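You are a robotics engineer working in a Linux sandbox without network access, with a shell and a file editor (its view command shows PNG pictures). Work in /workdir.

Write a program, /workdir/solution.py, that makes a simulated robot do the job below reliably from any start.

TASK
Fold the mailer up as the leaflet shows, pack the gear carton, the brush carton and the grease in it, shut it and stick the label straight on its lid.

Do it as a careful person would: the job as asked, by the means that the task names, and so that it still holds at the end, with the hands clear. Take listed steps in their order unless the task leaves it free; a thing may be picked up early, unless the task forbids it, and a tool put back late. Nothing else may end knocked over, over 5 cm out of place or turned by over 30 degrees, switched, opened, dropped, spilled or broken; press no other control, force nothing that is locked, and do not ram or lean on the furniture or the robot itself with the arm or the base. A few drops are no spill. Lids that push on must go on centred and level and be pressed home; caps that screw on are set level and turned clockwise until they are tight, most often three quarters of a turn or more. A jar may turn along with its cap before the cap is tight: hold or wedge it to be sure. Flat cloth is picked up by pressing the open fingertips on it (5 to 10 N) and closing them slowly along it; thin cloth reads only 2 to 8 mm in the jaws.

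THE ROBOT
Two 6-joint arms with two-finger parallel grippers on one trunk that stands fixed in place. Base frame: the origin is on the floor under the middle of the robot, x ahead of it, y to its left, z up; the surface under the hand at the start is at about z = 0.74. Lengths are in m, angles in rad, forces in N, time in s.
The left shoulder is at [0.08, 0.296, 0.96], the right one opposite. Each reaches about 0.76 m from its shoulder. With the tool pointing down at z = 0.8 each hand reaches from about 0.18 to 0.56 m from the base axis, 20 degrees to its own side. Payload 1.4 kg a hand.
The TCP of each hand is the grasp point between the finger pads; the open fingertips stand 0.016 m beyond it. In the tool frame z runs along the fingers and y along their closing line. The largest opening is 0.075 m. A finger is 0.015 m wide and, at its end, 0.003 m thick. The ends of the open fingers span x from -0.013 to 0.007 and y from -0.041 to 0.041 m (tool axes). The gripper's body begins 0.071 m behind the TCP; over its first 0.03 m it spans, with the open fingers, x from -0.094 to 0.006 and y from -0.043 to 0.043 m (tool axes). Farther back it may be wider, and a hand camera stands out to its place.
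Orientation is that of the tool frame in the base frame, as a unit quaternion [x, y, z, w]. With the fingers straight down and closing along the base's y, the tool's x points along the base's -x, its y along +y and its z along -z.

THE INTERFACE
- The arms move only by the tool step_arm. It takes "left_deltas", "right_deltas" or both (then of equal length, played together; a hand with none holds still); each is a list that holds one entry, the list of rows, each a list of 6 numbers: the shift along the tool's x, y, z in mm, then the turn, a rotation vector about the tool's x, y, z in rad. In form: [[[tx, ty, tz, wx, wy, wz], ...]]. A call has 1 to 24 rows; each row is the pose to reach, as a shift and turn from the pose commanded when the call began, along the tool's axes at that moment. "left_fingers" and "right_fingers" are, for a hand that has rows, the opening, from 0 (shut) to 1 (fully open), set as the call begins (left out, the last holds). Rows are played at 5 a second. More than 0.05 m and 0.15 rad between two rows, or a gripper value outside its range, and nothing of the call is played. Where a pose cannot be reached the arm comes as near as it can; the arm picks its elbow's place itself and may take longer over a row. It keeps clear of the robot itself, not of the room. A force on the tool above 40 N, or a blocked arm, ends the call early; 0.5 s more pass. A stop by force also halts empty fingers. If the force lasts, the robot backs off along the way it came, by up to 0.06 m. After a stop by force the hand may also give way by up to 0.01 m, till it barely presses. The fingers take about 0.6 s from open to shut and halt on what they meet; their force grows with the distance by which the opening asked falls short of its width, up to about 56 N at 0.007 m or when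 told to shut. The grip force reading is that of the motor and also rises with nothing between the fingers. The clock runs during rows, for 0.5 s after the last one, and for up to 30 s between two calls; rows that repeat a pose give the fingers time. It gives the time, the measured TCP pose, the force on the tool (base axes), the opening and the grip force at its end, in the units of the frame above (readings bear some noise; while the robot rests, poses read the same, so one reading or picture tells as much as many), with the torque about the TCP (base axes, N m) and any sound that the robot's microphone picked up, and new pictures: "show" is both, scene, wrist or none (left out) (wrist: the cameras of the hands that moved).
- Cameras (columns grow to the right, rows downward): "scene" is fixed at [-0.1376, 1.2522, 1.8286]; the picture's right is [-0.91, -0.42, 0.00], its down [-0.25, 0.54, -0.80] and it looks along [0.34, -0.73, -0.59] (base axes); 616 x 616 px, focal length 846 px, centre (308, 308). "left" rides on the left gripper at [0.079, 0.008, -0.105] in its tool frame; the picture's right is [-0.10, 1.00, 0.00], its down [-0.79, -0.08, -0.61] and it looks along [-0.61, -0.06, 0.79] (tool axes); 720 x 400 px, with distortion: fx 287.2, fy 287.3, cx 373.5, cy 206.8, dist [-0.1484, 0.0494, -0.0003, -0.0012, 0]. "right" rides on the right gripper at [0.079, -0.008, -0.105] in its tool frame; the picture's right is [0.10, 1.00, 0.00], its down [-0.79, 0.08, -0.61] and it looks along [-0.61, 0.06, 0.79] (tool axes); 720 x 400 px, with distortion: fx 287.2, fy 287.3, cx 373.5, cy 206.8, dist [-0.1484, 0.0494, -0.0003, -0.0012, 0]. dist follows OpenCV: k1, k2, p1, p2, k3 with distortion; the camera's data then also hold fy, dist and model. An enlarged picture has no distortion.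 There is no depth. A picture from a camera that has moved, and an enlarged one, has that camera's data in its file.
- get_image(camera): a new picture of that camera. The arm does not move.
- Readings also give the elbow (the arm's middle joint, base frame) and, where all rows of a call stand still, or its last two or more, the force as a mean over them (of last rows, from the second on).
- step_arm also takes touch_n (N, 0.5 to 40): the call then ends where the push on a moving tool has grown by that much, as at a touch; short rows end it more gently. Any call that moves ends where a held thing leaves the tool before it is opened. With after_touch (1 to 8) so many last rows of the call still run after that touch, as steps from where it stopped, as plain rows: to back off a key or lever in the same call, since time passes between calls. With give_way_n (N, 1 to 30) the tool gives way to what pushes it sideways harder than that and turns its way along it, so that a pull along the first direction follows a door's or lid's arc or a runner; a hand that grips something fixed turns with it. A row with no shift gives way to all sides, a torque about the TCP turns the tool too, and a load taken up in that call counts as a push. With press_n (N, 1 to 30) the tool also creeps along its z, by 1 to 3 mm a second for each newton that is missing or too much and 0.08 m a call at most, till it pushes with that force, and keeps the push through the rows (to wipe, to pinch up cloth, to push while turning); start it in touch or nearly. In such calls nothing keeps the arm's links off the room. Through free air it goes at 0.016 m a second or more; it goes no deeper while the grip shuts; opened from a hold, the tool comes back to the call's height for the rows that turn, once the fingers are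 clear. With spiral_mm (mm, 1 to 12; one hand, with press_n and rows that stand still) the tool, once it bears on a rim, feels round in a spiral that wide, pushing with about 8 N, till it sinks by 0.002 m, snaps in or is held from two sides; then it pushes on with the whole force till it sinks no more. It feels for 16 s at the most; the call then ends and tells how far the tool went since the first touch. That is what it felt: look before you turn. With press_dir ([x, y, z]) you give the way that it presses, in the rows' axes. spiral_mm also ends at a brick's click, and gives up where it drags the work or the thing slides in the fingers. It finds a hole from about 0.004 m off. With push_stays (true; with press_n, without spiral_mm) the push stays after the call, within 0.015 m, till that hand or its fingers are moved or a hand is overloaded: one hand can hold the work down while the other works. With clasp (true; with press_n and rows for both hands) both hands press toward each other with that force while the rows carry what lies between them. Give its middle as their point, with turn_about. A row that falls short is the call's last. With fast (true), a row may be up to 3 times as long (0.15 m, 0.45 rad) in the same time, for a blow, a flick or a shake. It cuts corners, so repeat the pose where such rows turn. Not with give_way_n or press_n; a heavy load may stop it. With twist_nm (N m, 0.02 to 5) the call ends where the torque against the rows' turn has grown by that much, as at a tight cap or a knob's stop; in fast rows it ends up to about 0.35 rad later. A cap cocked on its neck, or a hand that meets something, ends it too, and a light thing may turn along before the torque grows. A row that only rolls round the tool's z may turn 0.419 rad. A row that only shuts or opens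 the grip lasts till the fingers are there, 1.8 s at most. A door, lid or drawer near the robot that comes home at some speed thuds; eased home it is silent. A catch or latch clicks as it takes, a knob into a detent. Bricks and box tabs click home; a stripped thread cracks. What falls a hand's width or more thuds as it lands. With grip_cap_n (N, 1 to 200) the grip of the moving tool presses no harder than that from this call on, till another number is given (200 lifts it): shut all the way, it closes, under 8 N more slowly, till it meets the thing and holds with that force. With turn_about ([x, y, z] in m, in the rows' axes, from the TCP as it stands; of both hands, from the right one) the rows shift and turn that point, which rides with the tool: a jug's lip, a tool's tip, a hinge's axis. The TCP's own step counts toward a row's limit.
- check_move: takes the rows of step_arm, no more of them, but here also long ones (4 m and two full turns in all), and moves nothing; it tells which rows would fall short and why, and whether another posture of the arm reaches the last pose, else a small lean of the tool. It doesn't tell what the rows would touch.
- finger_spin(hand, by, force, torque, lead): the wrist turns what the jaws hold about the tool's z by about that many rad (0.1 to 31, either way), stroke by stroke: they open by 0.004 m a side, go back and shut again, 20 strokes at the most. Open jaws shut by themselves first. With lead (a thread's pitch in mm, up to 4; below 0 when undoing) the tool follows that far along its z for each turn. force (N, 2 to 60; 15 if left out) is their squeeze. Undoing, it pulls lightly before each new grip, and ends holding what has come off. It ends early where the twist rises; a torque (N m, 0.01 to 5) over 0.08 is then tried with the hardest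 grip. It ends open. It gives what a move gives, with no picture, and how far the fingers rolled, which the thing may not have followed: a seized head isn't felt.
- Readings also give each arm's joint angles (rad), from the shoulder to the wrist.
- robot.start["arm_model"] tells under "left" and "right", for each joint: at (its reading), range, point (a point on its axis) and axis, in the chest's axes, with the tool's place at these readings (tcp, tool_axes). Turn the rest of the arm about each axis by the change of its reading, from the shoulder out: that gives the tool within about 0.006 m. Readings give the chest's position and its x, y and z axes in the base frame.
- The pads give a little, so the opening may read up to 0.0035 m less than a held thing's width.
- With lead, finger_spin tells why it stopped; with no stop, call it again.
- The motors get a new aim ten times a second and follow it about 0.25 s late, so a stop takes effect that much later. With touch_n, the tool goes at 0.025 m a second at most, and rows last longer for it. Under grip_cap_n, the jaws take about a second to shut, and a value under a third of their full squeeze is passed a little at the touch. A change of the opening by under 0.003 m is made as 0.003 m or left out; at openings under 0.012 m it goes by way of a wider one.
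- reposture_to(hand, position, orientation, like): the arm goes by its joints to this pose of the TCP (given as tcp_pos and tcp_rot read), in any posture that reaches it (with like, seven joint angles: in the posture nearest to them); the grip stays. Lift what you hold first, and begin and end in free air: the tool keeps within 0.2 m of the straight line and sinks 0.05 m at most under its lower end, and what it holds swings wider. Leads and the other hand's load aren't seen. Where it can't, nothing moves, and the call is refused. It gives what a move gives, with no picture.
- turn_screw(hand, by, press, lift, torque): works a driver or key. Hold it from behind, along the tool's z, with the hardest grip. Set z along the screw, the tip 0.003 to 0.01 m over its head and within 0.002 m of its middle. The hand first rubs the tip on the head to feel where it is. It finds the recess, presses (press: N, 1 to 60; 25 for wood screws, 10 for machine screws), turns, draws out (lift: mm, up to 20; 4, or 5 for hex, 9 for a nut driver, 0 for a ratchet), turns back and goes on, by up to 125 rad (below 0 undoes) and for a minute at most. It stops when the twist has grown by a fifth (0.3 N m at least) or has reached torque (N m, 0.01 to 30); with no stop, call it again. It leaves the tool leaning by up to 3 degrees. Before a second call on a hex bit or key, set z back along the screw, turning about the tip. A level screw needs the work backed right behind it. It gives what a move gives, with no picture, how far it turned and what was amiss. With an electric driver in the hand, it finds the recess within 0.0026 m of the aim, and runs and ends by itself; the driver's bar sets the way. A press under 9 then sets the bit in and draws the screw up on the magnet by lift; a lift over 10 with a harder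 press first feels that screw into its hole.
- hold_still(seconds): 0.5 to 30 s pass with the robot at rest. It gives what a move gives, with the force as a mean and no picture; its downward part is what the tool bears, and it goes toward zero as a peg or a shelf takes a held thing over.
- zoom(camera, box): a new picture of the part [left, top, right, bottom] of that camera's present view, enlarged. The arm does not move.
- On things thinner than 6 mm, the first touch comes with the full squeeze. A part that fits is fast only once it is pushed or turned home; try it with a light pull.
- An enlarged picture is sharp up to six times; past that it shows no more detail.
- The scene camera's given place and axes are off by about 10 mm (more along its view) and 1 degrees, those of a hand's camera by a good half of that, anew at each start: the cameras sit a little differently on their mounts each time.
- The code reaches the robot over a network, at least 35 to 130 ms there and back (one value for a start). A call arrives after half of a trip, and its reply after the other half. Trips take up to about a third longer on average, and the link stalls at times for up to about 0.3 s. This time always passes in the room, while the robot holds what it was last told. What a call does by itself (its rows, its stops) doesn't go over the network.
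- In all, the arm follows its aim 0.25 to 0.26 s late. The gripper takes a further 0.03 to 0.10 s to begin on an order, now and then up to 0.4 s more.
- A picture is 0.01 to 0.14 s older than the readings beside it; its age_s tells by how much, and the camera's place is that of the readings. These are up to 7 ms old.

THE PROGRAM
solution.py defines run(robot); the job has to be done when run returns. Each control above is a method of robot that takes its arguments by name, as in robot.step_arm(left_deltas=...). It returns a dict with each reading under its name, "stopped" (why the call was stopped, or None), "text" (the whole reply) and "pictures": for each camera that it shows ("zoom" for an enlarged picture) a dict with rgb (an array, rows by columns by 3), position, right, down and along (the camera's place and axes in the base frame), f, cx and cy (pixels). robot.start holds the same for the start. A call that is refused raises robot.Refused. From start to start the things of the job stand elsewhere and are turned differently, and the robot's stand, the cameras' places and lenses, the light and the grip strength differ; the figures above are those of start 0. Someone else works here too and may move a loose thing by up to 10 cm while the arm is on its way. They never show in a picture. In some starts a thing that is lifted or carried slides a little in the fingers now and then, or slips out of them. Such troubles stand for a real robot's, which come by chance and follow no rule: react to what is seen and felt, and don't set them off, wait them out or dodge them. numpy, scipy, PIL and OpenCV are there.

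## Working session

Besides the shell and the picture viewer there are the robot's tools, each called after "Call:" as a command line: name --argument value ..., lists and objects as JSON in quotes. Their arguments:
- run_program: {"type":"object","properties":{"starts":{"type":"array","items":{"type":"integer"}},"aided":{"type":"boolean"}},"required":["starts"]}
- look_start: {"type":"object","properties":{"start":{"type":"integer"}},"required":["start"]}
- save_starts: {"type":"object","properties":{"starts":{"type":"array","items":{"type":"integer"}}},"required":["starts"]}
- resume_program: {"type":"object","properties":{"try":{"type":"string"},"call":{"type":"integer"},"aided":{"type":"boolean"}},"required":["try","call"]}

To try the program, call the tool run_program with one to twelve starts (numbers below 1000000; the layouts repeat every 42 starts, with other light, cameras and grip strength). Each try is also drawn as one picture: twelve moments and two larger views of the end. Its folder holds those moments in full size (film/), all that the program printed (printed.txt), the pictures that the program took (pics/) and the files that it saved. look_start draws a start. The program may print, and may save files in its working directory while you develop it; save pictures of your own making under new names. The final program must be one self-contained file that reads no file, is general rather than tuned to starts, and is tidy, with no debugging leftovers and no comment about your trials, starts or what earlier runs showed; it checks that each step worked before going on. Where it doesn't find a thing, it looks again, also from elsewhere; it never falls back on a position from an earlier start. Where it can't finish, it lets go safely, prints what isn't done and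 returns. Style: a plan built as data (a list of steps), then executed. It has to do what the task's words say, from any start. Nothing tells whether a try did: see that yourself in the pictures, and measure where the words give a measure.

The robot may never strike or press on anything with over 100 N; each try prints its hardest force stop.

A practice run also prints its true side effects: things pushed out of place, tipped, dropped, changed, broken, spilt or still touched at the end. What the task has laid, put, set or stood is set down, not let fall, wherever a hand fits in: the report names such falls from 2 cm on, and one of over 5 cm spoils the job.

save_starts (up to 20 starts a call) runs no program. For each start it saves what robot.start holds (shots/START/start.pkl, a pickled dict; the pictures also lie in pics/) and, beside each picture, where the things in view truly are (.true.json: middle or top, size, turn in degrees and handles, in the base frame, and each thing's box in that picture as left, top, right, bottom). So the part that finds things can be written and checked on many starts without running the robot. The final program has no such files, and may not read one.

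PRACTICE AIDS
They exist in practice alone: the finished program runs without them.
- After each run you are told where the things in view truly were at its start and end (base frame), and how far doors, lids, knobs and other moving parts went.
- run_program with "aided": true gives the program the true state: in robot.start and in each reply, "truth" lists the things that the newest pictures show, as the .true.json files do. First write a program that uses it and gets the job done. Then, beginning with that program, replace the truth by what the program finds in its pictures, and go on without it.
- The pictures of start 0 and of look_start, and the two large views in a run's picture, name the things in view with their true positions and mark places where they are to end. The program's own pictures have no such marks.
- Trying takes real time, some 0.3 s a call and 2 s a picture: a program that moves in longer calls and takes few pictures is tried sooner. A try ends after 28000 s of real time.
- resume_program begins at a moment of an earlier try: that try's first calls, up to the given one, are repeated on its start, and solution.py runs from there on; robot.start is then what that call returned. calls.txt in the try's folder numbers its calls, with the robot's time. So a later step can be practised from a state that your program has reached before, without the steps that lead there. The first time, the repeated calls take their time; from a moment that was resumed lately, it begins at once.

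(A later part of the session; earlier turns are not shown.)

```bash
cd /workdir; cat src/d_arm.py; cat src/j_pilot.py
```

```text
# ---------------------------------------------------------------- the arms and their errors
# The motors' readings miss the real hand by millimetres and degrees. Each arm gets a model of that:
# joint offsets, sag, small shifts of each joint's axis and of the camera, fitted to pictures of the blank.

TIP = pose([-0.001, 0, 0.016])
DEG = np.pi / 180
ERROR_MEAN = np.r_[np.zeros(6), np.array([0, 0.03, 0.015, 0.28, 0.46, 0]) * DEG,
                   0, 0, -0.002, 0, -0.85 * DEG, 0, np.zeros(36)]
ERROR_SPREAD = np.r_[0.01, 0.01, 0.012, 0.06, 0.035, 0.045, np.array([1e-3, 0.02, 0.02, 0.06, 0.08, 1e-3]) * DEG,
                     0.014, 0.005, 0.003, 0.004, 0.005, 0.01,
                     np.ravel([[shift * MM] * 3 + [6e-4] * 3 for shift in (0.3, 1.8, 2.2, 0.5, 0.6)]),
                     [0.0045] * 3, [0.004] * 3]
PLAY = np.array([0, 0, 0, 0.1, 0.07, 0]) * DEG
STIFFNESS = np.array([80.0, 80, 80, 10, 10, 10])
FRICTION = np.array([0.13, 0.23, 0.18, 0.1, 0.25, 0.18]) * DEG
NO_PUSH = np.zeros(3)


class Failed(Exception):
    """A step did not work out."""


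class Arm:
    def __init__(self, name, start):
        self.name = name
        self.side = 1 if name == "left" else -1
        chest = pose(start["chest position"], turn(rotvec(np.array(start["chest axes"]).T)))
        self.chain = Chain(start["arm_model"][name], chest)
        self.real = Chain(start["arm_model"][name], chest)
        self.linkage = Linkage(self.chain)
        self.take_reading(start)
        self.mount = inverse(self.read) @ View(start["pictures"][name]).frame
        self.set_errors(ERROR_MEAN.copy())
        self.resync()

    def take_reading(self, reply):
        rotation = Rotation.from_quat(reply[self.name + "_tcp_rot"]).as_matrix()
        self.read = pose(reply[self.name + "_tcp_pos"], rotation)
        self.q = self.chain.solve(self.read, np.array(reply[self.name + "_joint angles"])[self.chain.used])[0]
        self.width = reply[self.name + "_gripper_width"]

    def resync(self):
        """Take the present pose for the commanded one."""
        self.q_command, self.lead = self.q, np.zeros(6)
        self.orders = self.read, self.q, self.q, self.lead, self.tip, NO_PUSH

    @property
    def orders(self):
        return self.command, self.q_command, self.q_aim, self.lead, self.aim, self.push

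    @orders.setter
    def orders(self, orders):
        self.command, self.q_command, self.q_aim, self.lead, self.aim, self.push = orders

    def set_errors(self, errors):
        self.errors = errors
        frame = np.eye(4)
        for k, (point, axis) in enumerate(zip(self.chain.point, self.chain.axis)):
            frame = frame @ pose(point) @ nudge(errors[12 + 6 * k:18 + 6 * k]) @ pose(-point)
            self.real.point[k], self.real.axis[k] = apply(frame, point), frame[:3, :3] @ axis
            frame = frame @ hinge(point, axis, errors[k])
        self.real.tool = frame @ self.chain.tool @ TIP
        self.camera = inverse(TIP) @ self.mount @ nudge(errors[-6:])

    def weight_torques(self, q):
        tool, points, axes = self.chain.forward(q)
        centres = [(points[k] + points[k + 1]) / 2 for k in (1, 2, 3)] + [points[5], apply(tool, [-0.04, 0, -0.1])]
        torques = np.zeros(6)
        for k, (centre, mass) in enumerate(zip(centres, (1.2, 1.0, 0.45, 0.4, 0.7)), 2):
            lever = centre - points[:k]
            torques[:k] -= 9.81 * mass * (axes[:k, 0] * lever[:, 1] - axes[:k, 1] * lever[:, 0])
        return torques

    def sag(self, q):
        torques = self.weight_torques(q)
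        return self.errors[6:12] * torques + PLAY * np.tanh(torques / 0.05)

    def tip_at(self, q):
        """Real pose of the fingertips' middle for these joint readings."""
        return self.real.forward(q + self.sag(q))[0]

    @property
    def strain(self):
        """The joints' torques against what the hand touches."""
        return STIFFNESS * (self.q_command - self.lead - self.q)

    @property
    def tip(self):
        return self.tip_at(self.q - self.errors[6:12] * self.strain)

    @property
    def posture(self):
        """The real joint angles."""
        return self.q + self.errors[:6] + self.sag(self.q)

    def levers(self, q):
        """Joint torques for each newton at the fingertips."""
        tool, points, axes = self.chain.forward(q)
        return np.cross(axes, apply(tool, TIP[:3, 3]) - points)

    @property
    def force(self):
        """The force with which the fingertips push, from the joints' give."""
        weights = 1 / (STIFFNESS * FRICTION.clip(0.2 * DEG))
        return np.linalg.lstsq(self.levers(self.q) * weights[:, None], self.strain * weights, rcond=None)[0]

    def joints_for(self, tip, near):
        """Joint readings that bring the real fingertips to this pose, and their margin to the joints' ends."""
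        q, margin = self.real.solve(tip, near)
        return q - self.sag(q), margin

    def order(self, q, push):
        """The next orders, the tool pose to command first, leading the joints by their friction and by their give under the push."""
        self.lead = np.clip(self.lead + 2 * (q - self.q_aim), -FRICTION, FRICTION)
        self.q_aim, self.aim, self.push = q, self.tip_at(q), push
        self.q_command = q + self.lead + (1 / STIFFNESS + self.errors[6:12]) * (self.levers(q) @ push)
        self.command = self.chain.forward(self.q_command)[0]
        return self.orders

    def camera_model(self, q):
        """The real camera pose, with its derivatives (in its own axes) by the errors and by the joints."""
        tip, points, axes = self.real.forward(q + self.sag(q))
        frame = tip @ self.camera
        back, lever = frame[:3, :3].T, frame[:3, 3] - points
        joints = np.vstack([back @ np.cross(axes, lever).T, back @ axes.T])
        columns = [joints, joints * self.weight_torques(q)]
        link = np.eye(3)
        for k in range(6):
            columns.append(np.block([[back @ link, back @ np.cross(link.T, lever[k]).T],
                                     [np.zeros((3, 3)), back @ link]]))
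            link = turn(axes[k] * (q[k] - self.chain.at[k] + self.errors[k])) @ link
        return frame, np.hstack(columns + [np.eye(6)]), joints


class Survey:
    """Fits both arms' errors, the scene camera's pose and the blank's places to all sightings of the flat blank."""

    def __init__(self, arms, scene_frame):
        self.arms, self.given = arms, scene_frame
        self.scene_error = np.zeros(6)
        self.places, self.sightings = [], []

    @property
    def scene(self):
        return self.given @ nudge(self.scene_error)

    def blank(self, index=-1):
        return flat_pose(*self.places[index], BENCH + CARD / 2)

    def new_place(self, frame):
        self.places.append(np.r_[frame[:2, 3], heading(frame)])

    def add(self, camera, in_box, covariance):
        q = self.arms[camera].q.copy() if camera in HANDS else None
        self.sightings.append((camera, q, len(self.places) - 1, in_box, covariance))

    def solve(self, rounds=3):
        n = len(ERROR_MEAN)
        slots = {"left": slice(0, n), "right": slice(n, 2 * n), "scene": slice(2 * n, 2 * n + 6)}
        spread = np.r_[ERROR_SPREAD, ERROR_SPREAD, [0.01] * 3, [0.012] * 3, np.ones(3 * len(self.places))]
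        for _ in range(rounds):
            x = np.r_[self.arms["left"].errors, self.arms["right"].errors, self.scene_error, np.ravel(self.places)]
            normal = np.diag(spread ** -2)
            pull = normal @ (np.r_[ERROR_MEAN, ERROR_MEAN, np.zeros(6), np.ravel(self.places)] - x)
            for camera, q, place, in_box, covariance in self.sightings:
                jacobian = np.zeros((6, len(x)))
                noise = covariance + np.diag([3e-4] * 3 + [6e-4] * 3) ** 2
                if camera == "scene":
                    frame, jacobian[:, slots[camera]] = self.scene, np.eye(6)
                else:
                    frame, jacobian[:, slots[camera]], joints = self.arms[camera].camera_model(q)
                    noise = noise + (joints * (np.array([1.6, 0.4, 0.1, 0.7, 0.4, 0.3]) * 1e-3) ** 2) @ joints.T
                blank, back = self.blank(place), frame[:3, :3].T
                first = 2 * n + 6 + 3 * place
                jacobian[:3, first:first + 2] = -back[:, :2]
                jacobian[:, first + 2] = -np.r_[back @ np.cross(UP, frame[:3, 3] - blank[:3, 3]), back @ UP]
                error = twist(inverse(frame) @ blank @ in_box)
                weight = np.linalg.inv(noise)
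                if len(self.sightings) > 8 and np.linalg.norm(error[:3]) < 0.015:
                    weight /= 1 + error @ weight @ error / 40
                normal += jacobian.T @ weight @ jacobian
                pull += jacobian.T @ weight @ error
            x += np.linalg.solve(normal, pull)
            for name in HANDS:
                self.arms[name].set_errors(x[slots[name]])
            self.scene_error, self.places = x[slots["scene"]], list(x[2 * n + 6:].reshape(-1, 3))
        self.covariance = np.linalg.inv(normal)
        for arm in self.arms.values():
            arm.aim = arm.tip_at(arm.q_aim)


def tool_axes(facing, lean=0.0, towards=0.0):
    """Fingers down with the camera looking to the heading facing, then the tips leant out to a heading (degrees)."""
    upright = turn(UP * facing * DEG) @ np.diag([-1.0, 1.0, -1.0])
    return turn(np.array([np.sin(towards * DEG), -np.cos(towards * DEG), 0]) * lean * DEG) @ upright


def waypoints(path):
    """A path as a list of (pose, push)."""
    return [point if isinstance(point, tuple) else (point, NO_PUSH)
            for point in (path if isinstance(path, list) else [path])]


class Rig:
    """The robot, driven by real fingertip poses."""

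    def __init__(self, robot):
        self.robot = robot
        self.arms = {name: Arm(name, robot.start) for name in HANDS}
        self.reply, self.clicks = robot.start, 0

    def note(self, reply):
        self.reply = reply
        self.clicks += reply["text"].count("click")
        for arm in self.arms.values():
            arm.take_reading(reply)
        return reply

    def look(self, camera):
        return View(self.robot.get_image(camera=camera)["pictures"][camera])

    def zoom(self, camera, box):
        return View(self.robot.zoom(camera=camera, box=[int(v) for v in box])["pictures"]["zoom"])

    def rows(self, paths, pace):
        """Each hand's joints and push, row by row, with a pause at sharp corners, which the arms would cut."""
        paths = {name: waypoints(path) for name, path in paths.items()}
        last = {name: (self.arms[name].aim, self.arms[name].push) for name in paths}
        joints = {name: self.arms[name].q_aim for name in paths}
        rows, speeds = [], {name: np.zeros(3) for name in paths}
        for k in range(max(len(path) for path in paths.values())):
            goal = {name: path[min(k, len(path) - 1)] for name, path in paths.items()}
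            count = 1
            for name in paths:
                step = twist(inverse(last[name][0]) @ goal[name][0])
                needs = (np.linalg.norm(step[:3]) / pace, np.linalg.norm(step[3:]) / min(0.11, 10 * pace),
                         np.linalg.norm(goal[name][1] - last[name][1]) / 2.5)
                count = max(count, int(np.ceil(max(needs) - 0.05)))
            before, speeds = speeds, {name: (goal[name][0] - last[name][0])[:3, 3] / count for name in paths}
            if any(np.linalg.norm(old) > 0.011 and old @ new < 0.7 * np.linalg.norm(old) * np.linalg.norm(new)
                   for old, new in zip(before.values(), speeds.values())):
                rows.append(rows[-1])
            for share in np.arange(1, count + 1) / count:
                row = {}
                for name in paths:
                    (a, push_a), (b, push_b) = last[name], goal[name]
                    joints[name], margin = self.arms[name].joints_for(blend(a, b, share), joints[name])
                    if margin < 0.03:
                        raise Failed(f"the {name} hand can't reach {np.round(b[:3, 3], 3)}")
                    row[name] = joints[name], push_a + share * (push_b - push_a)
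                rows.append(row)
            last = goal
        return rows

    def move(self, paths, pace=0.03, fingers=None, rest=1, carrying=False, **options):
        """Follow lists of fingertip poses, each with a push if need be, at pace metres a row.
        Card that brushes both fingers passes for a held thing; unless carrying, its leaving stops nothing."""
        rows, brushes = self.rows(paths, pace), 4
        rows += [rows[-1]] * rest
        for name, width in (fingers or {}).items():
            options[name + "_fingers"] = float(np.clip(width / 0.075, 0, 1))
        while rows:
            size = int(np.ceil(len(rows) / np.ceil(len(rows) / 24)))
            orders = {name: [self.arms[name].orders] + [self.arms[name].order(*row[name]) for row in rows[:size]] for name in paths}
            for name, (first, *others) in orders.items():
                deltas = [twist(inverse(first[0]) @ order[0]) for order in others]
                options[name + "_deltas"] = [np.round(np.array(deltas) / [MM, MM, MM, 1, 1, 1], 5).tolist()]
            reply = self.note(self.robot.step_arm(**options))
            stop, short = reply["stopped"], dict(re.findall(r"(\w+) hand out of reach.*?row (\d+)", reply["text"]))
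            if short and not stop:
                for name in paths:
                    self.arms[name].orders = orders[name][min(map(int, short.values())) - (name in short)]
                if any(np.abs(self.arms[name].q_aim - q).max() > 0.02 for name, (q, _) in rows[-1].items()):
                    raise Failed(f"the {min(short)} hand fell short of its path")
                break
            if stop:
                idle = {name: (arm.aim, arm.push) for name, arm in self.arms.items() if name not in paths}
                for arm in self.arms.values():
                    arm.resync()
                row = re.search(r"row (\d+)", stop)
                if carrying or not row or "left the tool" not in stop or not brushes:
                    raise Failed(stop)
                size, brushes = max(int(row.group(1)) - 1, 0), brushes - 1
                goal = {name: (self.arms[name].tip_at(q), push) for name, (q, push) in rows[size].items()}
                self.move({**goal, **idle}, 0.02, rest=0)
            rows = rows[size:]
        return reply

    def wait(self, seconds):
        self.note(self.robot.hold_still(seconds=seconds))

    def settle(self, name, target, push):
        """Bring a hand onto the target in spite of the joints' friction: along its push, if it has one."""
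        arm = self.arms[name]
        for _ in range(3):
            miss = (target - arm.tip)[:3, 3]
            if push.any():
                miss = unit(push) * np.clip(miss @ unit(push), -0.006, 0.006)
            if np.linalg.norm(miss) < 0.8 * MM:
                break
            self.move({name: (pose(arm.aim[:3, 3] + miss, target[:3, :3]), push)}, 0.007)


# ---------------------------------------------------------------- through free air

ROOMY = 0.035
JOINT_WEIGHTS = np.array([1.0, 1.0, 0.8, 0.6, 0.6, 0.5])
NO_LOAD = np.zeros((0, 4))
ITEM_LOAD = np.array([(x, y, -5, 14) for x in (-12, 12) for y in (-16, 16)]) * MM
LABEL_LOAD = np.array([(x, 0, z, 14) for x in (-16, 16) for z in (10, 35, 58)]) * MM


def in_wrist_view(cameras, points):
    """For each pose of a hand's camera, which points it sees past its own fingers."""
    local = (points - cameras[:, None, :3, 3]) @ cameras[:, :3, :3]
    x, y = np.moveaxis(local[..., :2] / np.maximum(local[..., 2:], 1e-3), -1, 0)
    return (np.abs(x) < 1.25) & (y > -0.68) & (y < 0.55) & (np.abs(x) > 0.6 * y + 0.03)


class Pilot:
    """Takes the hands from place to place, clear of the room and of each other."""

    def __init__(self, rig, room, scene_eye):
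        self.rig, self.room, self.scene_eye = rig, room, scene_eye
        self.loads, self.ceiling = {name: NO_LOAD for name in HANDS}, BENCH
        self.random = np.random.default_rng(0)

    def bulk(self, name, q=None, width=0.0):
        arm = self.rig.arms[name]
        q, width = (arm.posture[None], arm.width) if q is None else (q, width)
        return arm.linkage.balls(q, np.vstack([hand_balls(width), self.loads[name]]), whole=True)

    def gaps(self, name, q, width=0.0):
        """The least gap to anything in each of these postures."""
        balls = self.bulk(name, q, width)
        lower, upper = balls[:, :-len(UPPER_ARM)], balls[:, -len(UPPER_ARM):]
        over_shoulder = np.linalg.norm(lower[:, ARM_BALLS - 1, :2] - self.rig.arms[name].linkage.foot, axis=1) - 0.08
        return np.min([least_gaps(self.room.blocks + self.room.loose_blocks, lower[:, 2:]),
                       (lower[..., 2] - lower[..., 3]).min(1) - self.ceiling, over_shoulder,
                       ball_gaps(lower[:, 3:], self.bulk(other_hand(name))) - 0.012, ball_gaps(lower[:, ARM_BALLS:], upper)], 0)

    @staticmethod
    def along(corners, count):
        """Postures at even steps along each of these broken lines."""
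        shares = np.linspace(0, corners.shape[1] - 1, count)
        k = np.minimum(shares.astype(int), corners.shape[1] - 2)
        return corners[:, k] + (shares - k)[:, None] * (corners[:, k + 1] - corners[:, k])

    def way(self, name, first, last, width):
        """Corners of a clear and short way between two postures."""
        arm = self.rig.arms[name]
        ends = self.gaps(name, np.array([first, last]), width)
        low = np.min([arm.linkage.low + arm.errors[:6] + [0.15, 0.15, 0.15, 0.15, 0.35, 0.15], first, last], 0)
        high = np.max([arm.linkage.high + arm.errors[:6] - [0.15, 0.15, 0.15, 0.15, 0.35, 0.15], first, last], 0)

        def rate(ways):
            q = self.along(ways, 37)
            gaps = self.gaps(name, q.reshape(-1, 6), width).reshape(len(ways), -1)
            steps = np.linalg.norm(np.diff(q, axis=1) * JOINT_WEIGHTS, axis=2)
            gone = np.c_[np.zeros(len(ways)), steps.cumsum(1)]
            wanted = np.minimum(ROOMY, np.minimum(ends[0] + 0.12 * gone, ends[1] + 0.12 * (gone[:, -1:] - gone)))
            short = np.maximum(wanted - gaps, 0)[:, 1:] / 0.008
            safe = (gaps > np.minimum(0.003, ends.min() - 0.003)).all(1)
            return gone[:, -1] + (short ** 2 * steps).sum(1) + 5 * ~safe, short.max(1), safe

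        ways = np.linspace(first, last, 4)[None]
        for attempt in range(16):
            costs, short, safe = rate(ways)
            k = costs.argmin()
            if safe[k] and (short[k] < (0.6 if attempt < 2 else 1.2) or attempt > 4):
                return ways[k]
            ways = np.repeat(ways[k][None], 48, 0)
            spread = self.random.choice([0.05, 0.12, 0.25, 0.5], (47, 1, 1)) / JOINT_WEIGHTS
            ways[1:, 1:3] += spread * (self.random.normal(size=(47, 1, 6)) + self.random.normal(size=(47, 2, 6))) / 2
            if attempt == 0:
                for row, rise in enumerate((40, 80, 130, 180), 1):
                    ways[row, 1:3] = arm.linkage.joints(raised(arm.linkage.tips(np.array([first, last])), rise))
            ways = np.where(np.isnan(ways), ways[0], ways).clip(low, high)
        raise Failed(f"the {name} hand finds no free way")

    def path(self, name, goal, width):
        """Fingertip poses, a row apart, that lead to the goal."""
        arm = self.rig.arms[name]
        last = arm.linkage.joints(goal[None])[0]
        if not np.isfinite(last).all():
            raise Failed(f"the {name} hand can't reach {np.round(goal[:3, 3], 3)}")
        first = arm.linkage.joints(arm.aim[None])[0]
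        first = first if np.abs(first - arm.posture).max() < 0.3 else arm.posture
        if np.abs(last - first).max() < 0.12:
            return [goal]
        q = self.along(self.way(name, first, last, width)[None], 151)[0]
        tips = arm.linkage.tips(q)
        steps = np.array([twist(inverse(a) @ b) for a, b in zip(tips, tips[1:])])
        rows = np.max([np.linalg.norm(steps[:, :3], axis=1) / 0.034, np.linalg.norm(steps[:, 3:], axis=1) / 0.098,
                       np.abs(np.diff(q, axis=0)).max(1) / 0.14], 0).cumsum()
        marks = np.linspace(0, rows[-1], int(np.ceil(rows[-1])) + 1)[1:-1]
        return [tips[k] for k in np.searchsorted(rows, marks) + 1] + [goal]

    def fly(self, name, goal, width=None, rest=1):
        arm = self.rig.arms[name]
        carrying = len(self.loads[name]) > 0
        fingers = {} if carrying or width is None else {name: width}
        self.rig.move({name: self.path(name, goal, max(arm.width, width or 0.0))}, 0.04, fingers, rest, carrying)

    def hiding(self, name, q, points):
        """The share of these points that the arm hides from the scene camera in each posture."""
        return balls_hide(self.bulk(name, q), np.tile(self.scene_eye, (len(q), 1)), points).mean(1)

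    def effort(self, name, q):
        return np.linalg.norm((q - self.rig.arms[name].posture) * JOINT_WEIGHTS, axis=1)

    def distance_to_box(self, name):
        return np.linalg.norm((self.rig.arms[name].tip - self.room.box)[:3, 3])

    def usable(self, name, tips, gap, most):
        """Some of these poses that the hand can take with this gap to everything, and their postures."""
        q, margin = self.room.postures(name, tips)
        keep = np.flatnonzero(margin > 0.012)[:4 * most]
        keep = keep[self.gaps(name, q[keep]) > gap][:most] if len(keep) else keep
        return tips[keep], q[keep]

    def outlooks(self, name, target, nearest, farthest, most=150):
        """Poses from which the hand's camera looks at a place from all round."""
        count = 3000
        azimuth, roll = self.random.uniform(-np.pi, np.pi, (2, count))
        slant = np.arccos(self.random.uniform(0.55, 1, count))
        axes = turns(2, azimuth) @ turns(1, np.pi - slant) @ turns(2, roll)
        cameras = np.tile(np.eye(4), (count, 1, 1))
        cameras[:, :3, 3] = target - axes[:, :, 2] * self.random.uniform(nearest, farthest, (count, 1))
        cameras[:, :3, :3] = axes @ turns(0, -self.random.uniform(0.2, 0.4, count))
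        arm = self.rig.arms[name]
        return self.usable(name, np.concatenate([arm.aim[None], cameras @ inverse(arm.camera)]), 0.028, most)

    def vantage(self, name, points, nearest, farthest, tried=()):
        """The pose from which the hand's camera sees these points best, while the scene camera sees them too.
        It keeps away from the places that the camera has tried."""
        tips, q = self.outlooks(name, points.mean(0), nearest, farthest)
        if not len(tips):
            raise Failed(f"the {name} hand finds no place to look from")
        cameras = tips @ self.rig.arms[name].camera
        eyes = cameras[:, :3, 3]
        seen = in_wrist_view(cameras, points) & ~balls_hide(self.bulk(other_hand(name)), eyes, points)
        if self.room.box is not None:
            stack = self.room.box @ panel_stack(self.room.angles)
            seen &= np.array([card_hits(stack, eye, points)[1] > -3 * MM for eye in eyes])
        worth = seen.mean(1) - 0.35 * self.hiding(name, q, points) - 0.07 * self.effort(name, q) \
            - 0.6 * np.linalg.norm(eyes - points.mean(0), axis=1) \
            - sum(5 * (0.14 - np.linalg.norm(eyes - eye, axis=1)).clip(0) for eye in tried)
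        best = np.argsort(-worth)[:16]
        direct = self.along(np.stack([np.tile(self.rig.arms[name].posture, (len(best), 1)), q[best]], 1), 10)
        gaps = self.gaps(name, direct.reshape(-1, 6)).reshape(len(best), -1)
        return tips[best[(worth[best] - 8 * (np.minimum(gaps[:, 0], 0.02) - gaps.min(1)).clip(0, 0.04)).argmax()]]

    def berth(self, name):
        """A pose out at the arm's own side that leaves the scene camera its view of the bench."""
        side = self.rig.arms[name].side
        tips = np.array([pose([0.06 + reach * np.cos(swing * DEG), side * (0.3 + reach * np.sin(swing * DEG)), height],
                              tool_axes(side * swing, lean, side * swing))
                         for swing in (55, 70, 85) for reach in (0.22, 0.3, 0.38) for height in (0.9, 0.96) for lean in (0, 25)])
        tips, q = self.usable(name, tips, 0.03, len(tips))
        bench = np.array([(x, y, BENCH + 0.04) for x in np.linspace(0.26, 0.6, 8) for y in np.linspace(-0.35, 0.4, 16)])
        return tips[(self.hiding(name, q, bench) + 0.02 * np.abs(q[:, 0] - LEVEL[0])).argmin()]
```

```bash
cd /workdir; ls runs | tail -5; cat runs/072_start0/log.txt | cut -c1-200 | head -120; ls runs/072_start0 runs/072_start0/film; grep -l "tuck" dev/*.py
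```

```text
070_start7
070_start8
070_start9
071_start0
072_start0
resumed /workdir/runs/070_start0/ck_685.pkl
## tuck the flap in | call 685 t 1419 pics 0 cpu 2 real 0
  take L-1 Backstop 685
   measure [687, 688] [358 22 7] moved[-0.4 0.6 0.1] 0.3s sc 240 ag 0.86 err[0.3 0.3 -0.3] 
     . 689 R [-0 91 31] m[0 2 -1] F[0 -0 0] w42.5 back=91 lid=38 rbe=90 lbe=90 tuck=38 ri=99 rw=88 rt=80 ro=90 li=98 box[-0.6 -0.4 -0.1]
     . 690 R [0 88 30] m[-0 -3 0] F[0 -1 1] w42.5  box[-0.2 -1.4 -0.3]
  do curl_tuck_moves  L-1 Backstop try 0 690
     . 692 L [12 -87 137] m[2 4 2] F[0 0 -0] w0.0 front=90 box[-0.3 -1.3 -0.4]
     . 693 L [11 -76 99] m[3 7 2] F[1 3 -2] w0.0 tuck=67 lid=41 lw=88 box[-0.6 -2.7 -0.6]
     . 693 R [-0 85 32] m[0 -1 -2] F[-0 -2 -0] w42.2  box[-0.6 -2.7 -0.6]
     . 694 L [11 -49 73] m[3 1 3] F[0 3 -0] w0.0 tuck=111 lid=39 rfe=90 lt=81 box[-0.6 -2.7 -0.6]
     . 694 R [-0 85 32] m[0 -0 -2] F[0 -3 -0] w42.2  box[-0.6 -2.7 -0.6]
     . 696 L [13 -96 160] m[1 2 2] F[0 0 0] w0.0 tuck=61 box[-0.5 -2.4 -0.7]
     . 696 R [0 86 32] m[-0 -2 -2] F[0 -1 0] w42.5  box[-0.5 -2.4 -0.7]
   measure [698, 699, 700] [356 22 7] moved[0.5 -2.4 -0.6] 1.1s sc 193 ag 0.75 err[0.9 0.5 -0.1] tuck=62(61)
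  do tuck_in_moves  L-1 Backstop try 0 700
     . 702 L [5 -28 156] m[1 3 2] F[1 1 -0] w57.6  box[-0.9 -0.5 0.1]
     . 703 L [6 -29 129] m[-0 0 2] F[-1 -0 1] w57.6 tuck=63 lid=51 box[-1.1 -0.6 -0.0]
     . 703 R [-1 88 32] m[0 -1 -2] F[0 -1 -0] w42.5  box[-1.1 -0.6 -0.0]
     . 704 L [8 8 120] m[-2 -18 -15] F[1 3 -3] w57.4 lid=57 tuck=60 box[-0.7 -5.0 -1.1]
     . 704 R [-1 79 32] m[-1 8 -2] F[-1 -3 -1] w42.0  box[-0.7 -5.0 -1.1]
     . 705 L [11 10 112] m[-6 -22 -23] F[3 4 -5] w53.2 lid=60 box[-0.8 -6.0 -1.0]
     . 705 R [0 80 29] m[-2 7 1] F[-0 -3 -0] w42.0  box[-0.8 -6.0 -1.0]
     . 706 L [8 -3 88] m[-2 -19 -12] F[-1 -1 -2] w46.2 lid=78 box[-1.2 -9.0 -2.0]
     . 706 R [1 76 30] m[-2 11 -0] F[-1 -1 -1] w42.2  box[-1.2 -9.0 -2.0]
     . 707 L [7 -53 129] m[-0 1 2] F[-1 -0 1] w46.2 lid=49 box[-1.7 -10.3 -2.5]
     . 707 R [-2 85 30] m[1 2 -0] F[0 0 0] w42.5  box[-1.7 -10.3 -2.5]
   measure [709, 710, 711] [347 23 4] moved[-2.0 -9.1 -2.5] 0.7s sc 220 ag 0.82 err[0.2 1.0 -0.4] lid=45(46) tuck=64(61)
  do tuck_in_moves  L-1 Backstop try 1 711
     . 713 L [5 -37 139] m[1 2 3] F[-0 -0 1] w58.3 lid=46 box[-0.2 -0.8 0.5]
     . 714 L [4 -36 112] m[1 1 2] F[-1 1 -0] w58.3 lid=60 box[-0.2 -0.8 0.5]
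     . 714 R [-2 89 28] m[-1 7 2] F[-0 -0 0] w42.5  box[-0.2 -0.8 0.5]
     . 715 L [8 11 117] m[-2 -18 -13] F[-0 2 -0] w58.3 lid=59 box[-0.1 -3.8 -1.0]
     . 715 R [-2 81 29] m[-2 15 1] F[0 -3 -0] w42.0  box[-0.1 -3.8 -1.0]
     . 716 L [9 11 103] m[-3 -21 -14] F[-1 -0 0] w53.2 lid=66 box[0.1 -4.8 -1.0]
     . 716 R [-0 79 28] m[-3 16 2] F[-0 -2 -1] w42.2  box[0.1 -4.8 -1.0]
     . 717 L [5 -2 84] m[1 -18 -8] F[-1 -1 -1] w46.2 lid=81 box[-0.7 -6.4 -1.6]
     . 717 R [-0 79 27] m[-3 17 3] F[-0 -1 -0] w42.5  box[-0.7 -6.4 -1.6]
     . 718 L [7 -52 130] m[-1 3 1] F[0 0 -0] w46.2 tuck=58 lid=49 box[-0.6 -5.8 -1.5]
     . 718 R [-4 92 29] m[0 4 1] F[0 0 0] w42.5  box[-0.6 -5.8 -1.5]
   measure [720, 721, 722] [341 22 2] moved[0.7 -5.8 -1.7] 0.6s sc 205 ag 0.80 err[1.3 0.1 -0.1] lid=47(49) tuck=57(58)
  do tuck_in_moves  L-1 Backstop try 2 722
     . 724 L [5 -44 139] m[0 4 1] F[2 2 -1] w58.3  box[-1.3 -0.1 0.1]
     . 725 L [5 -41 112] m[1 1 1] F[1 1 -1] w58.3 tuck=60 lid=59 box[-1.3 -0.1 0.1]
     . 725 R [-6 93 28] m[-1 8 2] F[0 -0 0] w42.5  box[-1.3 -0.1 0.1]
     . 726 L [8 15 116] m[-2 -18 -12] F[-0 1 0] w58.1  box[-0.7 -1.4 -0.4]
     . 726 R [-4 83 26] m[-3 18 4] F[0 -2 0] w42.2  box[-0.7 -1.4 -0.4]
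     . 727 L [7 15 104] m[-2 -23 -14] F[-1 -0 -0] w53.0 lid=66 box[-1.1 -2.4 -0.4]
     . 727 R [-3 82 26] m[-4 20 4] F[-0 -2 -0] w42.2  box[-1.1 -2.4 -0.4]
     . 728 L [4 -1 83] m[2 -16 -7] F[-1 -1 -2] w46.0 lid=82 box[-1.5 -3.7 -0.9]
     . 728 R [-4 80 26] m[-3 21 4] F[-0 -0 -0] w42.5  box[-1.5 -3.7 -0.9]
     . 729 L [6 -49 130] m[0 3 1] F[1 1 -1] w46.0 lid=50 box[-1.5 -3.7 -0.9]
     . 729 R [-7 97 28] m[0 5 2] F[1 -0 1] w42.5  box[-1.5 -3.7 -0.9]
   measure [731, 732, 733] [338 22 2] moved[-0.8 -3.2 -0.8] 0.4s sc 205 ag 0.83 err[0.7 0.9 0.2] lid=50(50) tuck=60(59)
!!!! Setback at 'tuck the flap in': the card doesn't stay as it should
  let go 733
     . 734 R [142 131 118] m[-1 3 2] F[0 0 1] w42.5 lfe=90 box[-0.7 -0.9 -0.2]
   measure [736, 737] [338 23 2] moved[-0.5 -0.1 0.0] 0.5s sc 237 ag 0.87 err[0.2 0.8 0.2] lid=49(50) tuck=61(59)
  take L-1 Backstop 737
   measure [739, 740] [338 23 2] moved[-0.6 0.1 0.1] 0.1s sc 225 ag 0.87 err[-0.4 0.9 0.3] 
     . 741 R [1 93 28] m[-1 -0 2] F[0 -0 1] w41.8  box[0.4 -0.6 -0.1]
     . 742 R [0 87 29] m[-0 -3 1] F[0 -1 1] w41.6  box[0.2 -1.7 -0.6]
  do tuck_in_moves  L-1 Backstop try 0 742
     . 744 L [5 -44 132] m[1 3 2] F[0 1 -0] w58.3  box[0.4 -1.6 -0.3]
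     . 745 L [5 -40 107] m[1 1 -0] F[2 2 -2] w58.3 lid=63 box[0.7 -2.3 -0.8]
     . 745 R [-0 86 31] m[0 -1 -1] F[0 -1 0] w41.6  box[0.7 -2.3 -0.8]
     . 746 L [6 5 116] m[-0 -15 -11] F[2 3 -2] w58.1 lid=60 box[1.1 -8.6 -2.3]
     . 746 R [-0 76 31] m[0 9 -1] F[-0 -3 -1] w41.4  box[1.1 -8.6 -2.3]
     . 747 L [7 8 102] m[-1 -20 -13] F[-1 1 -1] w53.0 lid=66 box[1.0 -10.3 -2.3]
     . 747 R [1 75 31] m[-1 10 -1] F[-0 -3 -1] w41.4  box[1.0 -10.3 -2.3]
     . 748 L [4 -6 84] m[2 -15 -8] F[1 0 -3] w46.0 lid=81 lo=90 box[1.0 -12.2 -2.4]
     . 748 R [1 72 31] m[-1 12 -1] F[-0 -1 -1] w41.6  box[1.0 -12.2 -2.4]
     . 749 L [6 -54 130] m[0 3 1] F[1 1 -1] w46.0 lid=50 box[0.9 -12.3 -2.3]
     . 749 R [-0 81 31] m[0 3 -1] F[-0 0 -0] w41.8  box[0.9 -12.3 -2.3]
   measure [751, 752, 753] [327 21 -1] moved[2.0 -11.5 -2.7] 1.3s sc 121 ag 0.67 err[1.2 0.8 0.0] lid=54(50) tuck=55(58) lw=93(88)
  do tuck_in_moves  L-1 Backstop try 1 753
     . 755 L [4 -45 133] m[1 4 2] F[1 1 -1] w58.1  box[-1.0 -0.9 0.3]
     . 756 L [5 -42 105] m[1 1 1] F[1 1 -1] w58.1 lid=62 box[-1.0 -0.9 0.3]
     . 756 R [-5 87 28] m[-1 9 2] F[-0 -0 0] w41.8  box[-1.0 -0.9 0.3]
     . 757 L [6 12 117] m[-0 -15 -9] F[-0 2 -0] w57.9 lid=58 box[-1.0 -3.2 -0.7]
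     . 757 R [-4 82 28] m[-2 14 2] F[0 -3 -0] w41.4  box[-1.0 -3.2 -0.7]
     . 758 L [7 12 104] m[-1 -22 -15] F[0 1 -2] w52.8 lid=65 box[-0.7 -4.2 -1.2]
     . 758 R [-3 81 28] m[-4 15 2] F[-0 -2 -0] w41.6  box[-0.7 -4.2 -1.2]
     . 759 L [4 -6 80] m[3 -13 -4] F[-0 -1 -1] w45.8 lid=84 box[-0.9 -6.6 -1.6]
     . 759 R [-2 78 28] m[-5 18 2] F[-1 -0 -1] w41.6  box[-0.9 -6.6 -1.6]
     . 760 L [7 -52 129] m[-0 3 2] F[-1 -0 1] w45.8 lid=51 box[-1.0 -6.2 -1.7]
     . 760 R [-6 91 28] m[-1 4 2] F[0 -0 1] w41.8  box[-1.0 -6.2 -1.7]
   measure [762, 763, 764] [321 21 -2] moved[0.2 -5.9 -1.7] 0.7s sc 201 ag 0.81 err[1.1 0.6 -0.0] lid=50(51) tuck=57(58)
  do tuck_in_moves  L-1 Backstop try 2 764
     . 766 L [4 -46 133] m[2 3 2] F[1 1 -1] w57.9  box[-1.1 -0.3 -0.0]
     . 767 L [4 -43 107] m[2 1 1] F[2 2 -2] w57.9 lid=61 box[-1.1 -0.3 -0.0]
     . 767 R [-9 94 29] m[-0 8 1] F[-0 -0 -0] w41.8  box[-1.1 -0.3 -0.0]
     . 768 L [9 15 118] m[-3 -18 -14] F[0 2 -1] w57.6 lid=57 box[-0.7 -2.3 -0.5]
     . 768 R [-6 82 27] m[-4 19 3] F[0 -2 -0] w41.4  box[-0.7 -2.3 -0.5]
     . 769 L [8 15 104] m[-2 -23 -14] F[-1 -0 -0] w52.6 lid=65 box[-0.7 -2.6 -0.5]
     . 769 R [-4 82 25] m[-5 20 5] F[-0 -2 -0] w41.6  box[-0.7 -2.6 -0.5]
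     . 770 L [4 -0 82] m[2 -16 -6] F[-1 -1 -1] w45.5 lid=82 box[-1.3 -4.3 -0.5]
     . 770 R [-4 81 25] m[-5 21 5] F[-0 -0 -0] w41.8  box[-1.3 -4.3 -0.5]
     . 771 L [5 -49 130] m[1 3 2] F[1 1 -1] w45.5 tuck=58 lid=52 box[-1.3 -4.0 -0.5]
     . 771 R [-11 98 29] m[1 3 1] F[0 0 1] w41.8  box[-1.3 -4.0 -0.5]
   measure [773, 774, 775] [317 22 -3] moved[-0.5 -3.7 -0.7] 1.5s sc 147 ag 0.75 err[1.0 0.2 -0.2] lid=51(52) tuck=59(58)
!!!! Setback at 'tuck the flap in': the card doesn't stay as it should
## end call 775 t 1605 pics 27 cpu 16 real 247
runs/072_start0:
calls.txt
ck_685.pkl
film
film.png
log.txt
pics
printed.txt
records.pkl
solution.py

runs/072_start0/film:
00_0s.png
01_50s.png
02_107s.png
03_183s.png
04_259s.png
05_366s.png
06_567s.png
07_782s.png
08_962s.png
09_1134s.png
10_1402s.png
11_1605s.png
dev/e1.py
dev/e1_old.py
dev/lib0.py
dev/outl.py
dev/t14.py
dev/t20.py
dev/t22.py
dev/t32.py
dev/t40.py
dev/t42.py
dev/truth.py
```

```bash
cd /workdir; cat dev/data.py; cat /tmp/p.py; cat dev/dry.py; ls start0 start0/pics
```

```text
exec(open('/workdir/dev/lib.py').read())
import glob,json,pickle
from PIL import Image
def records(run):
    d=f'/workdir/runs/{run}'; out=[]
    calls=[int(l.split()[0]) for l in open(d+'/calls.txt') if l.split()[-1] in('get_image','zoom')]
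    files=sorted([f for f in glob.glob(d+'/pics/*.png') if not os.path.basename(f).startswith('000')],key=lambda f:int(os.path.basename(f).split('_')[0]))
    fn=dict(zip(calls[-len(files):],files))
    with open(d+'/records.pkl','rb') as f:
        try:
            while 1:
                r=pickle.load(f); r['run']=run
                for v in r['views']: v['file']=fn[v['call']]
                out.append(r)
        except EOFError: pass
    return out
def view_of(v):
    p=json.load(open(v['file'][:-4]+'.json')); p['rgb']=np.array(Image.open(v['file']).convert('RGB')); w=View(p); w.frame=v['frame']; w.camera=v['camera']; return w
def overlay(view,box,angles,colour=(0,255,255),img=None,k=1):
    img=cv2.resize(view.rgb,None,fx=k,fy=k,interpolation=cv2.INTER_CUBIC) if img is None else img
    fr={n:box@f for n,f in panel_frames(angles).items()}
    for n,(*_,o) in PANELS.items():
        p,_=_edge_samples(o,2.5); P=apply(fr[n],np.c_[p*MM,0*p[:,0]]); P=P[~card_hides(fr,view.frame[:3,3],P,2*MM)]
        for u in view.project(P):
            if np.isfinite(u).all(): cv2.circle(img,(int((u[0]+.5)*k),int((u[1]+.5)*k)),0,colour,-1)
    return img
def sheet(imgs,cols,path,h=400):
    imgs=[cv2.resize(i,None,fx=h/i.shape[0],fy=h/i.shape[0],interpolation=cv2.INTER_AREA) if i.shape[0]!=h else i for i in imgs]
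    rows=[np.hstack(imgs[i:i+cols]) for i in range(0,len(imgs),cols)]; w=max(r.shape[1] for r in rows)
    Image.fromarray(np.vstack([np.pad(r,((0,0),(0,w-r.shape[1]),(0,0))) for r in rows])).save(path)
import re
def sub(f,a,b):
    s=open(f).read(); assert s.count(a)==1,(f,a,s.count(a)); open(f,'w').write(s.replace(a,b))
def cut(f,a,z,b):
    s=open(f).read(); i=s.index(a); j=s.index(z,i+1) if z else len(s); open(f,'w').write(s[:i]+b+s[j:])
"""kinematic dry run: python3 dev/dry.py START"""
import os,sys; os.environ['OMP_NUM_THREADS']='1'; os.environ['OPENBLAS_NUM_THREADS']='1'
N=int(sys.argv[1]); os.makedirs(f'/tmp/dry/{N}',exist_ok=True); os.chdir(f'/tmp/dry/{N}')
if os.path.exists('log.txt'): os.remove('log.txt')
exec(open('/workdir/dev/rooms.py').read())
exec(compile(open('/workdir/dev/harness.py').read(),'harness','exec'))
ROOM,BLANK,LABEL=true_room(N)
class Fake:
    class Refused(Exception): pass
    def __init__(s,n):
        s.start=pickle.load(open(f'/workdir/shots/{n}/start.pkl','rb'))
        s.r={k:v for k,v in s.start.items() if k!='pictures'}; s.r['text']=''; s.r['pictures']={}; s.r['stopped']=None
        s.arms={h:Arm(h,s.start) for h in HANDS}; s.T={h:a.read for h,a in s.arms.items()}; s.q={h:a.q for h,a in s.arms.items()}
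    def step_arm(s,**k):
        for h in s.T:
            if h+'_deltas' in k:
                rows=np.array(k[h+'_deltas'][0]); assert len(rows)<=24; T0=s.T[h]
                for d in rows:
                    T=T0@nudge(d*[1e-3,1e-3,1e-3,1,1,1]); e=twist(inverse(s.T[h])@T)
                    assert np.linalg.norm(e[:3])<0.05 and np.linalg.norm(e[3:])<0.15,e
                    s.T[h]=T; s.q[h],m=s.arms[h].chain.solve(T,s.q[h])
                    if m<0.02: say('   joint margin',h,m)
                a=JOB.rig.arms[h]; T=a.chain.forward(a.q_aim)[0]
                s.r[h+'_tcp_pos']=T[:3,3].tolist(); s.r[h+'_tcp_rot']=Rotation.from_matrix(T[:3,:3]).as_quat().tolist(); s.r[h+'_joint angles']=np.insert(a.q_aim,2,0).tolist()
                if h+'_fingers' in k: s.r[h+'_gripper_width']=k[h+'_fingers']*0.075
        s.r['t']+=len(rows)*0.2+0.6
        return dict(s.r)
    def hold_still(s,seconds): s.r['t']+=seconds; return dict(s.r)
    def get_image(s,camera): return dict(text='',pictures={camera:s.start['pictures'][camera]})
    def zoom(s,camera,box): return dict(text='',pictures={'zoom':s.start['pictures'][camera]})
DRY=1
def _get_ready(job):
    global JOB; JOB=job; r=job.room; r.box=BLANK; r.edge,r.leaflet,r.items,r.feeder,r.label=ROOM.edge,ROOM.leaflet,dict(ROOM.items),ROOM.feeder,LABEL
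    for h in HANDS: job.park(h)
Job.notice=lambda j,n,v:not(n=='label' and j.rig.arms[LABELLER].tip[2,3]>0.88 and np.linalg.norm((j.rig.arms[LABELLER].tip-j.room.label)[:2,3])<0.03 and TAKEN)
TAKEN=[]; _tl=Job.play
def play(j,moves,frame=None):
    _tl(j,moves,frame)
    if frame is j.room.label: TAKEN.append(1)
    if any(m.clicks for m in moves): j.rig.clicks+=2
Job.play=play
Job.verify=lambda *a:None; Job.feel=lambda *a:np.eye(4); Job.sightings=lambda j,*v:[]
def cp(job,item): job.look_at(PACKER,apply(job.room.box,BOX_INSIDE[::23]),0.2,0.3); job.packed.add(item)
Job.locate=cp
Stick.seen_on_lid=staticmethod(lambda j:np.eye(4) if TAKEN else None)
if len(sys.argv)>2: exec(sys.argv[2])
run(Fake(N))
start0:
pics

start0/pics:
000_left.json
000_left.png
000_right.json
000_right.png
000_scene.json
000_scene.png
```

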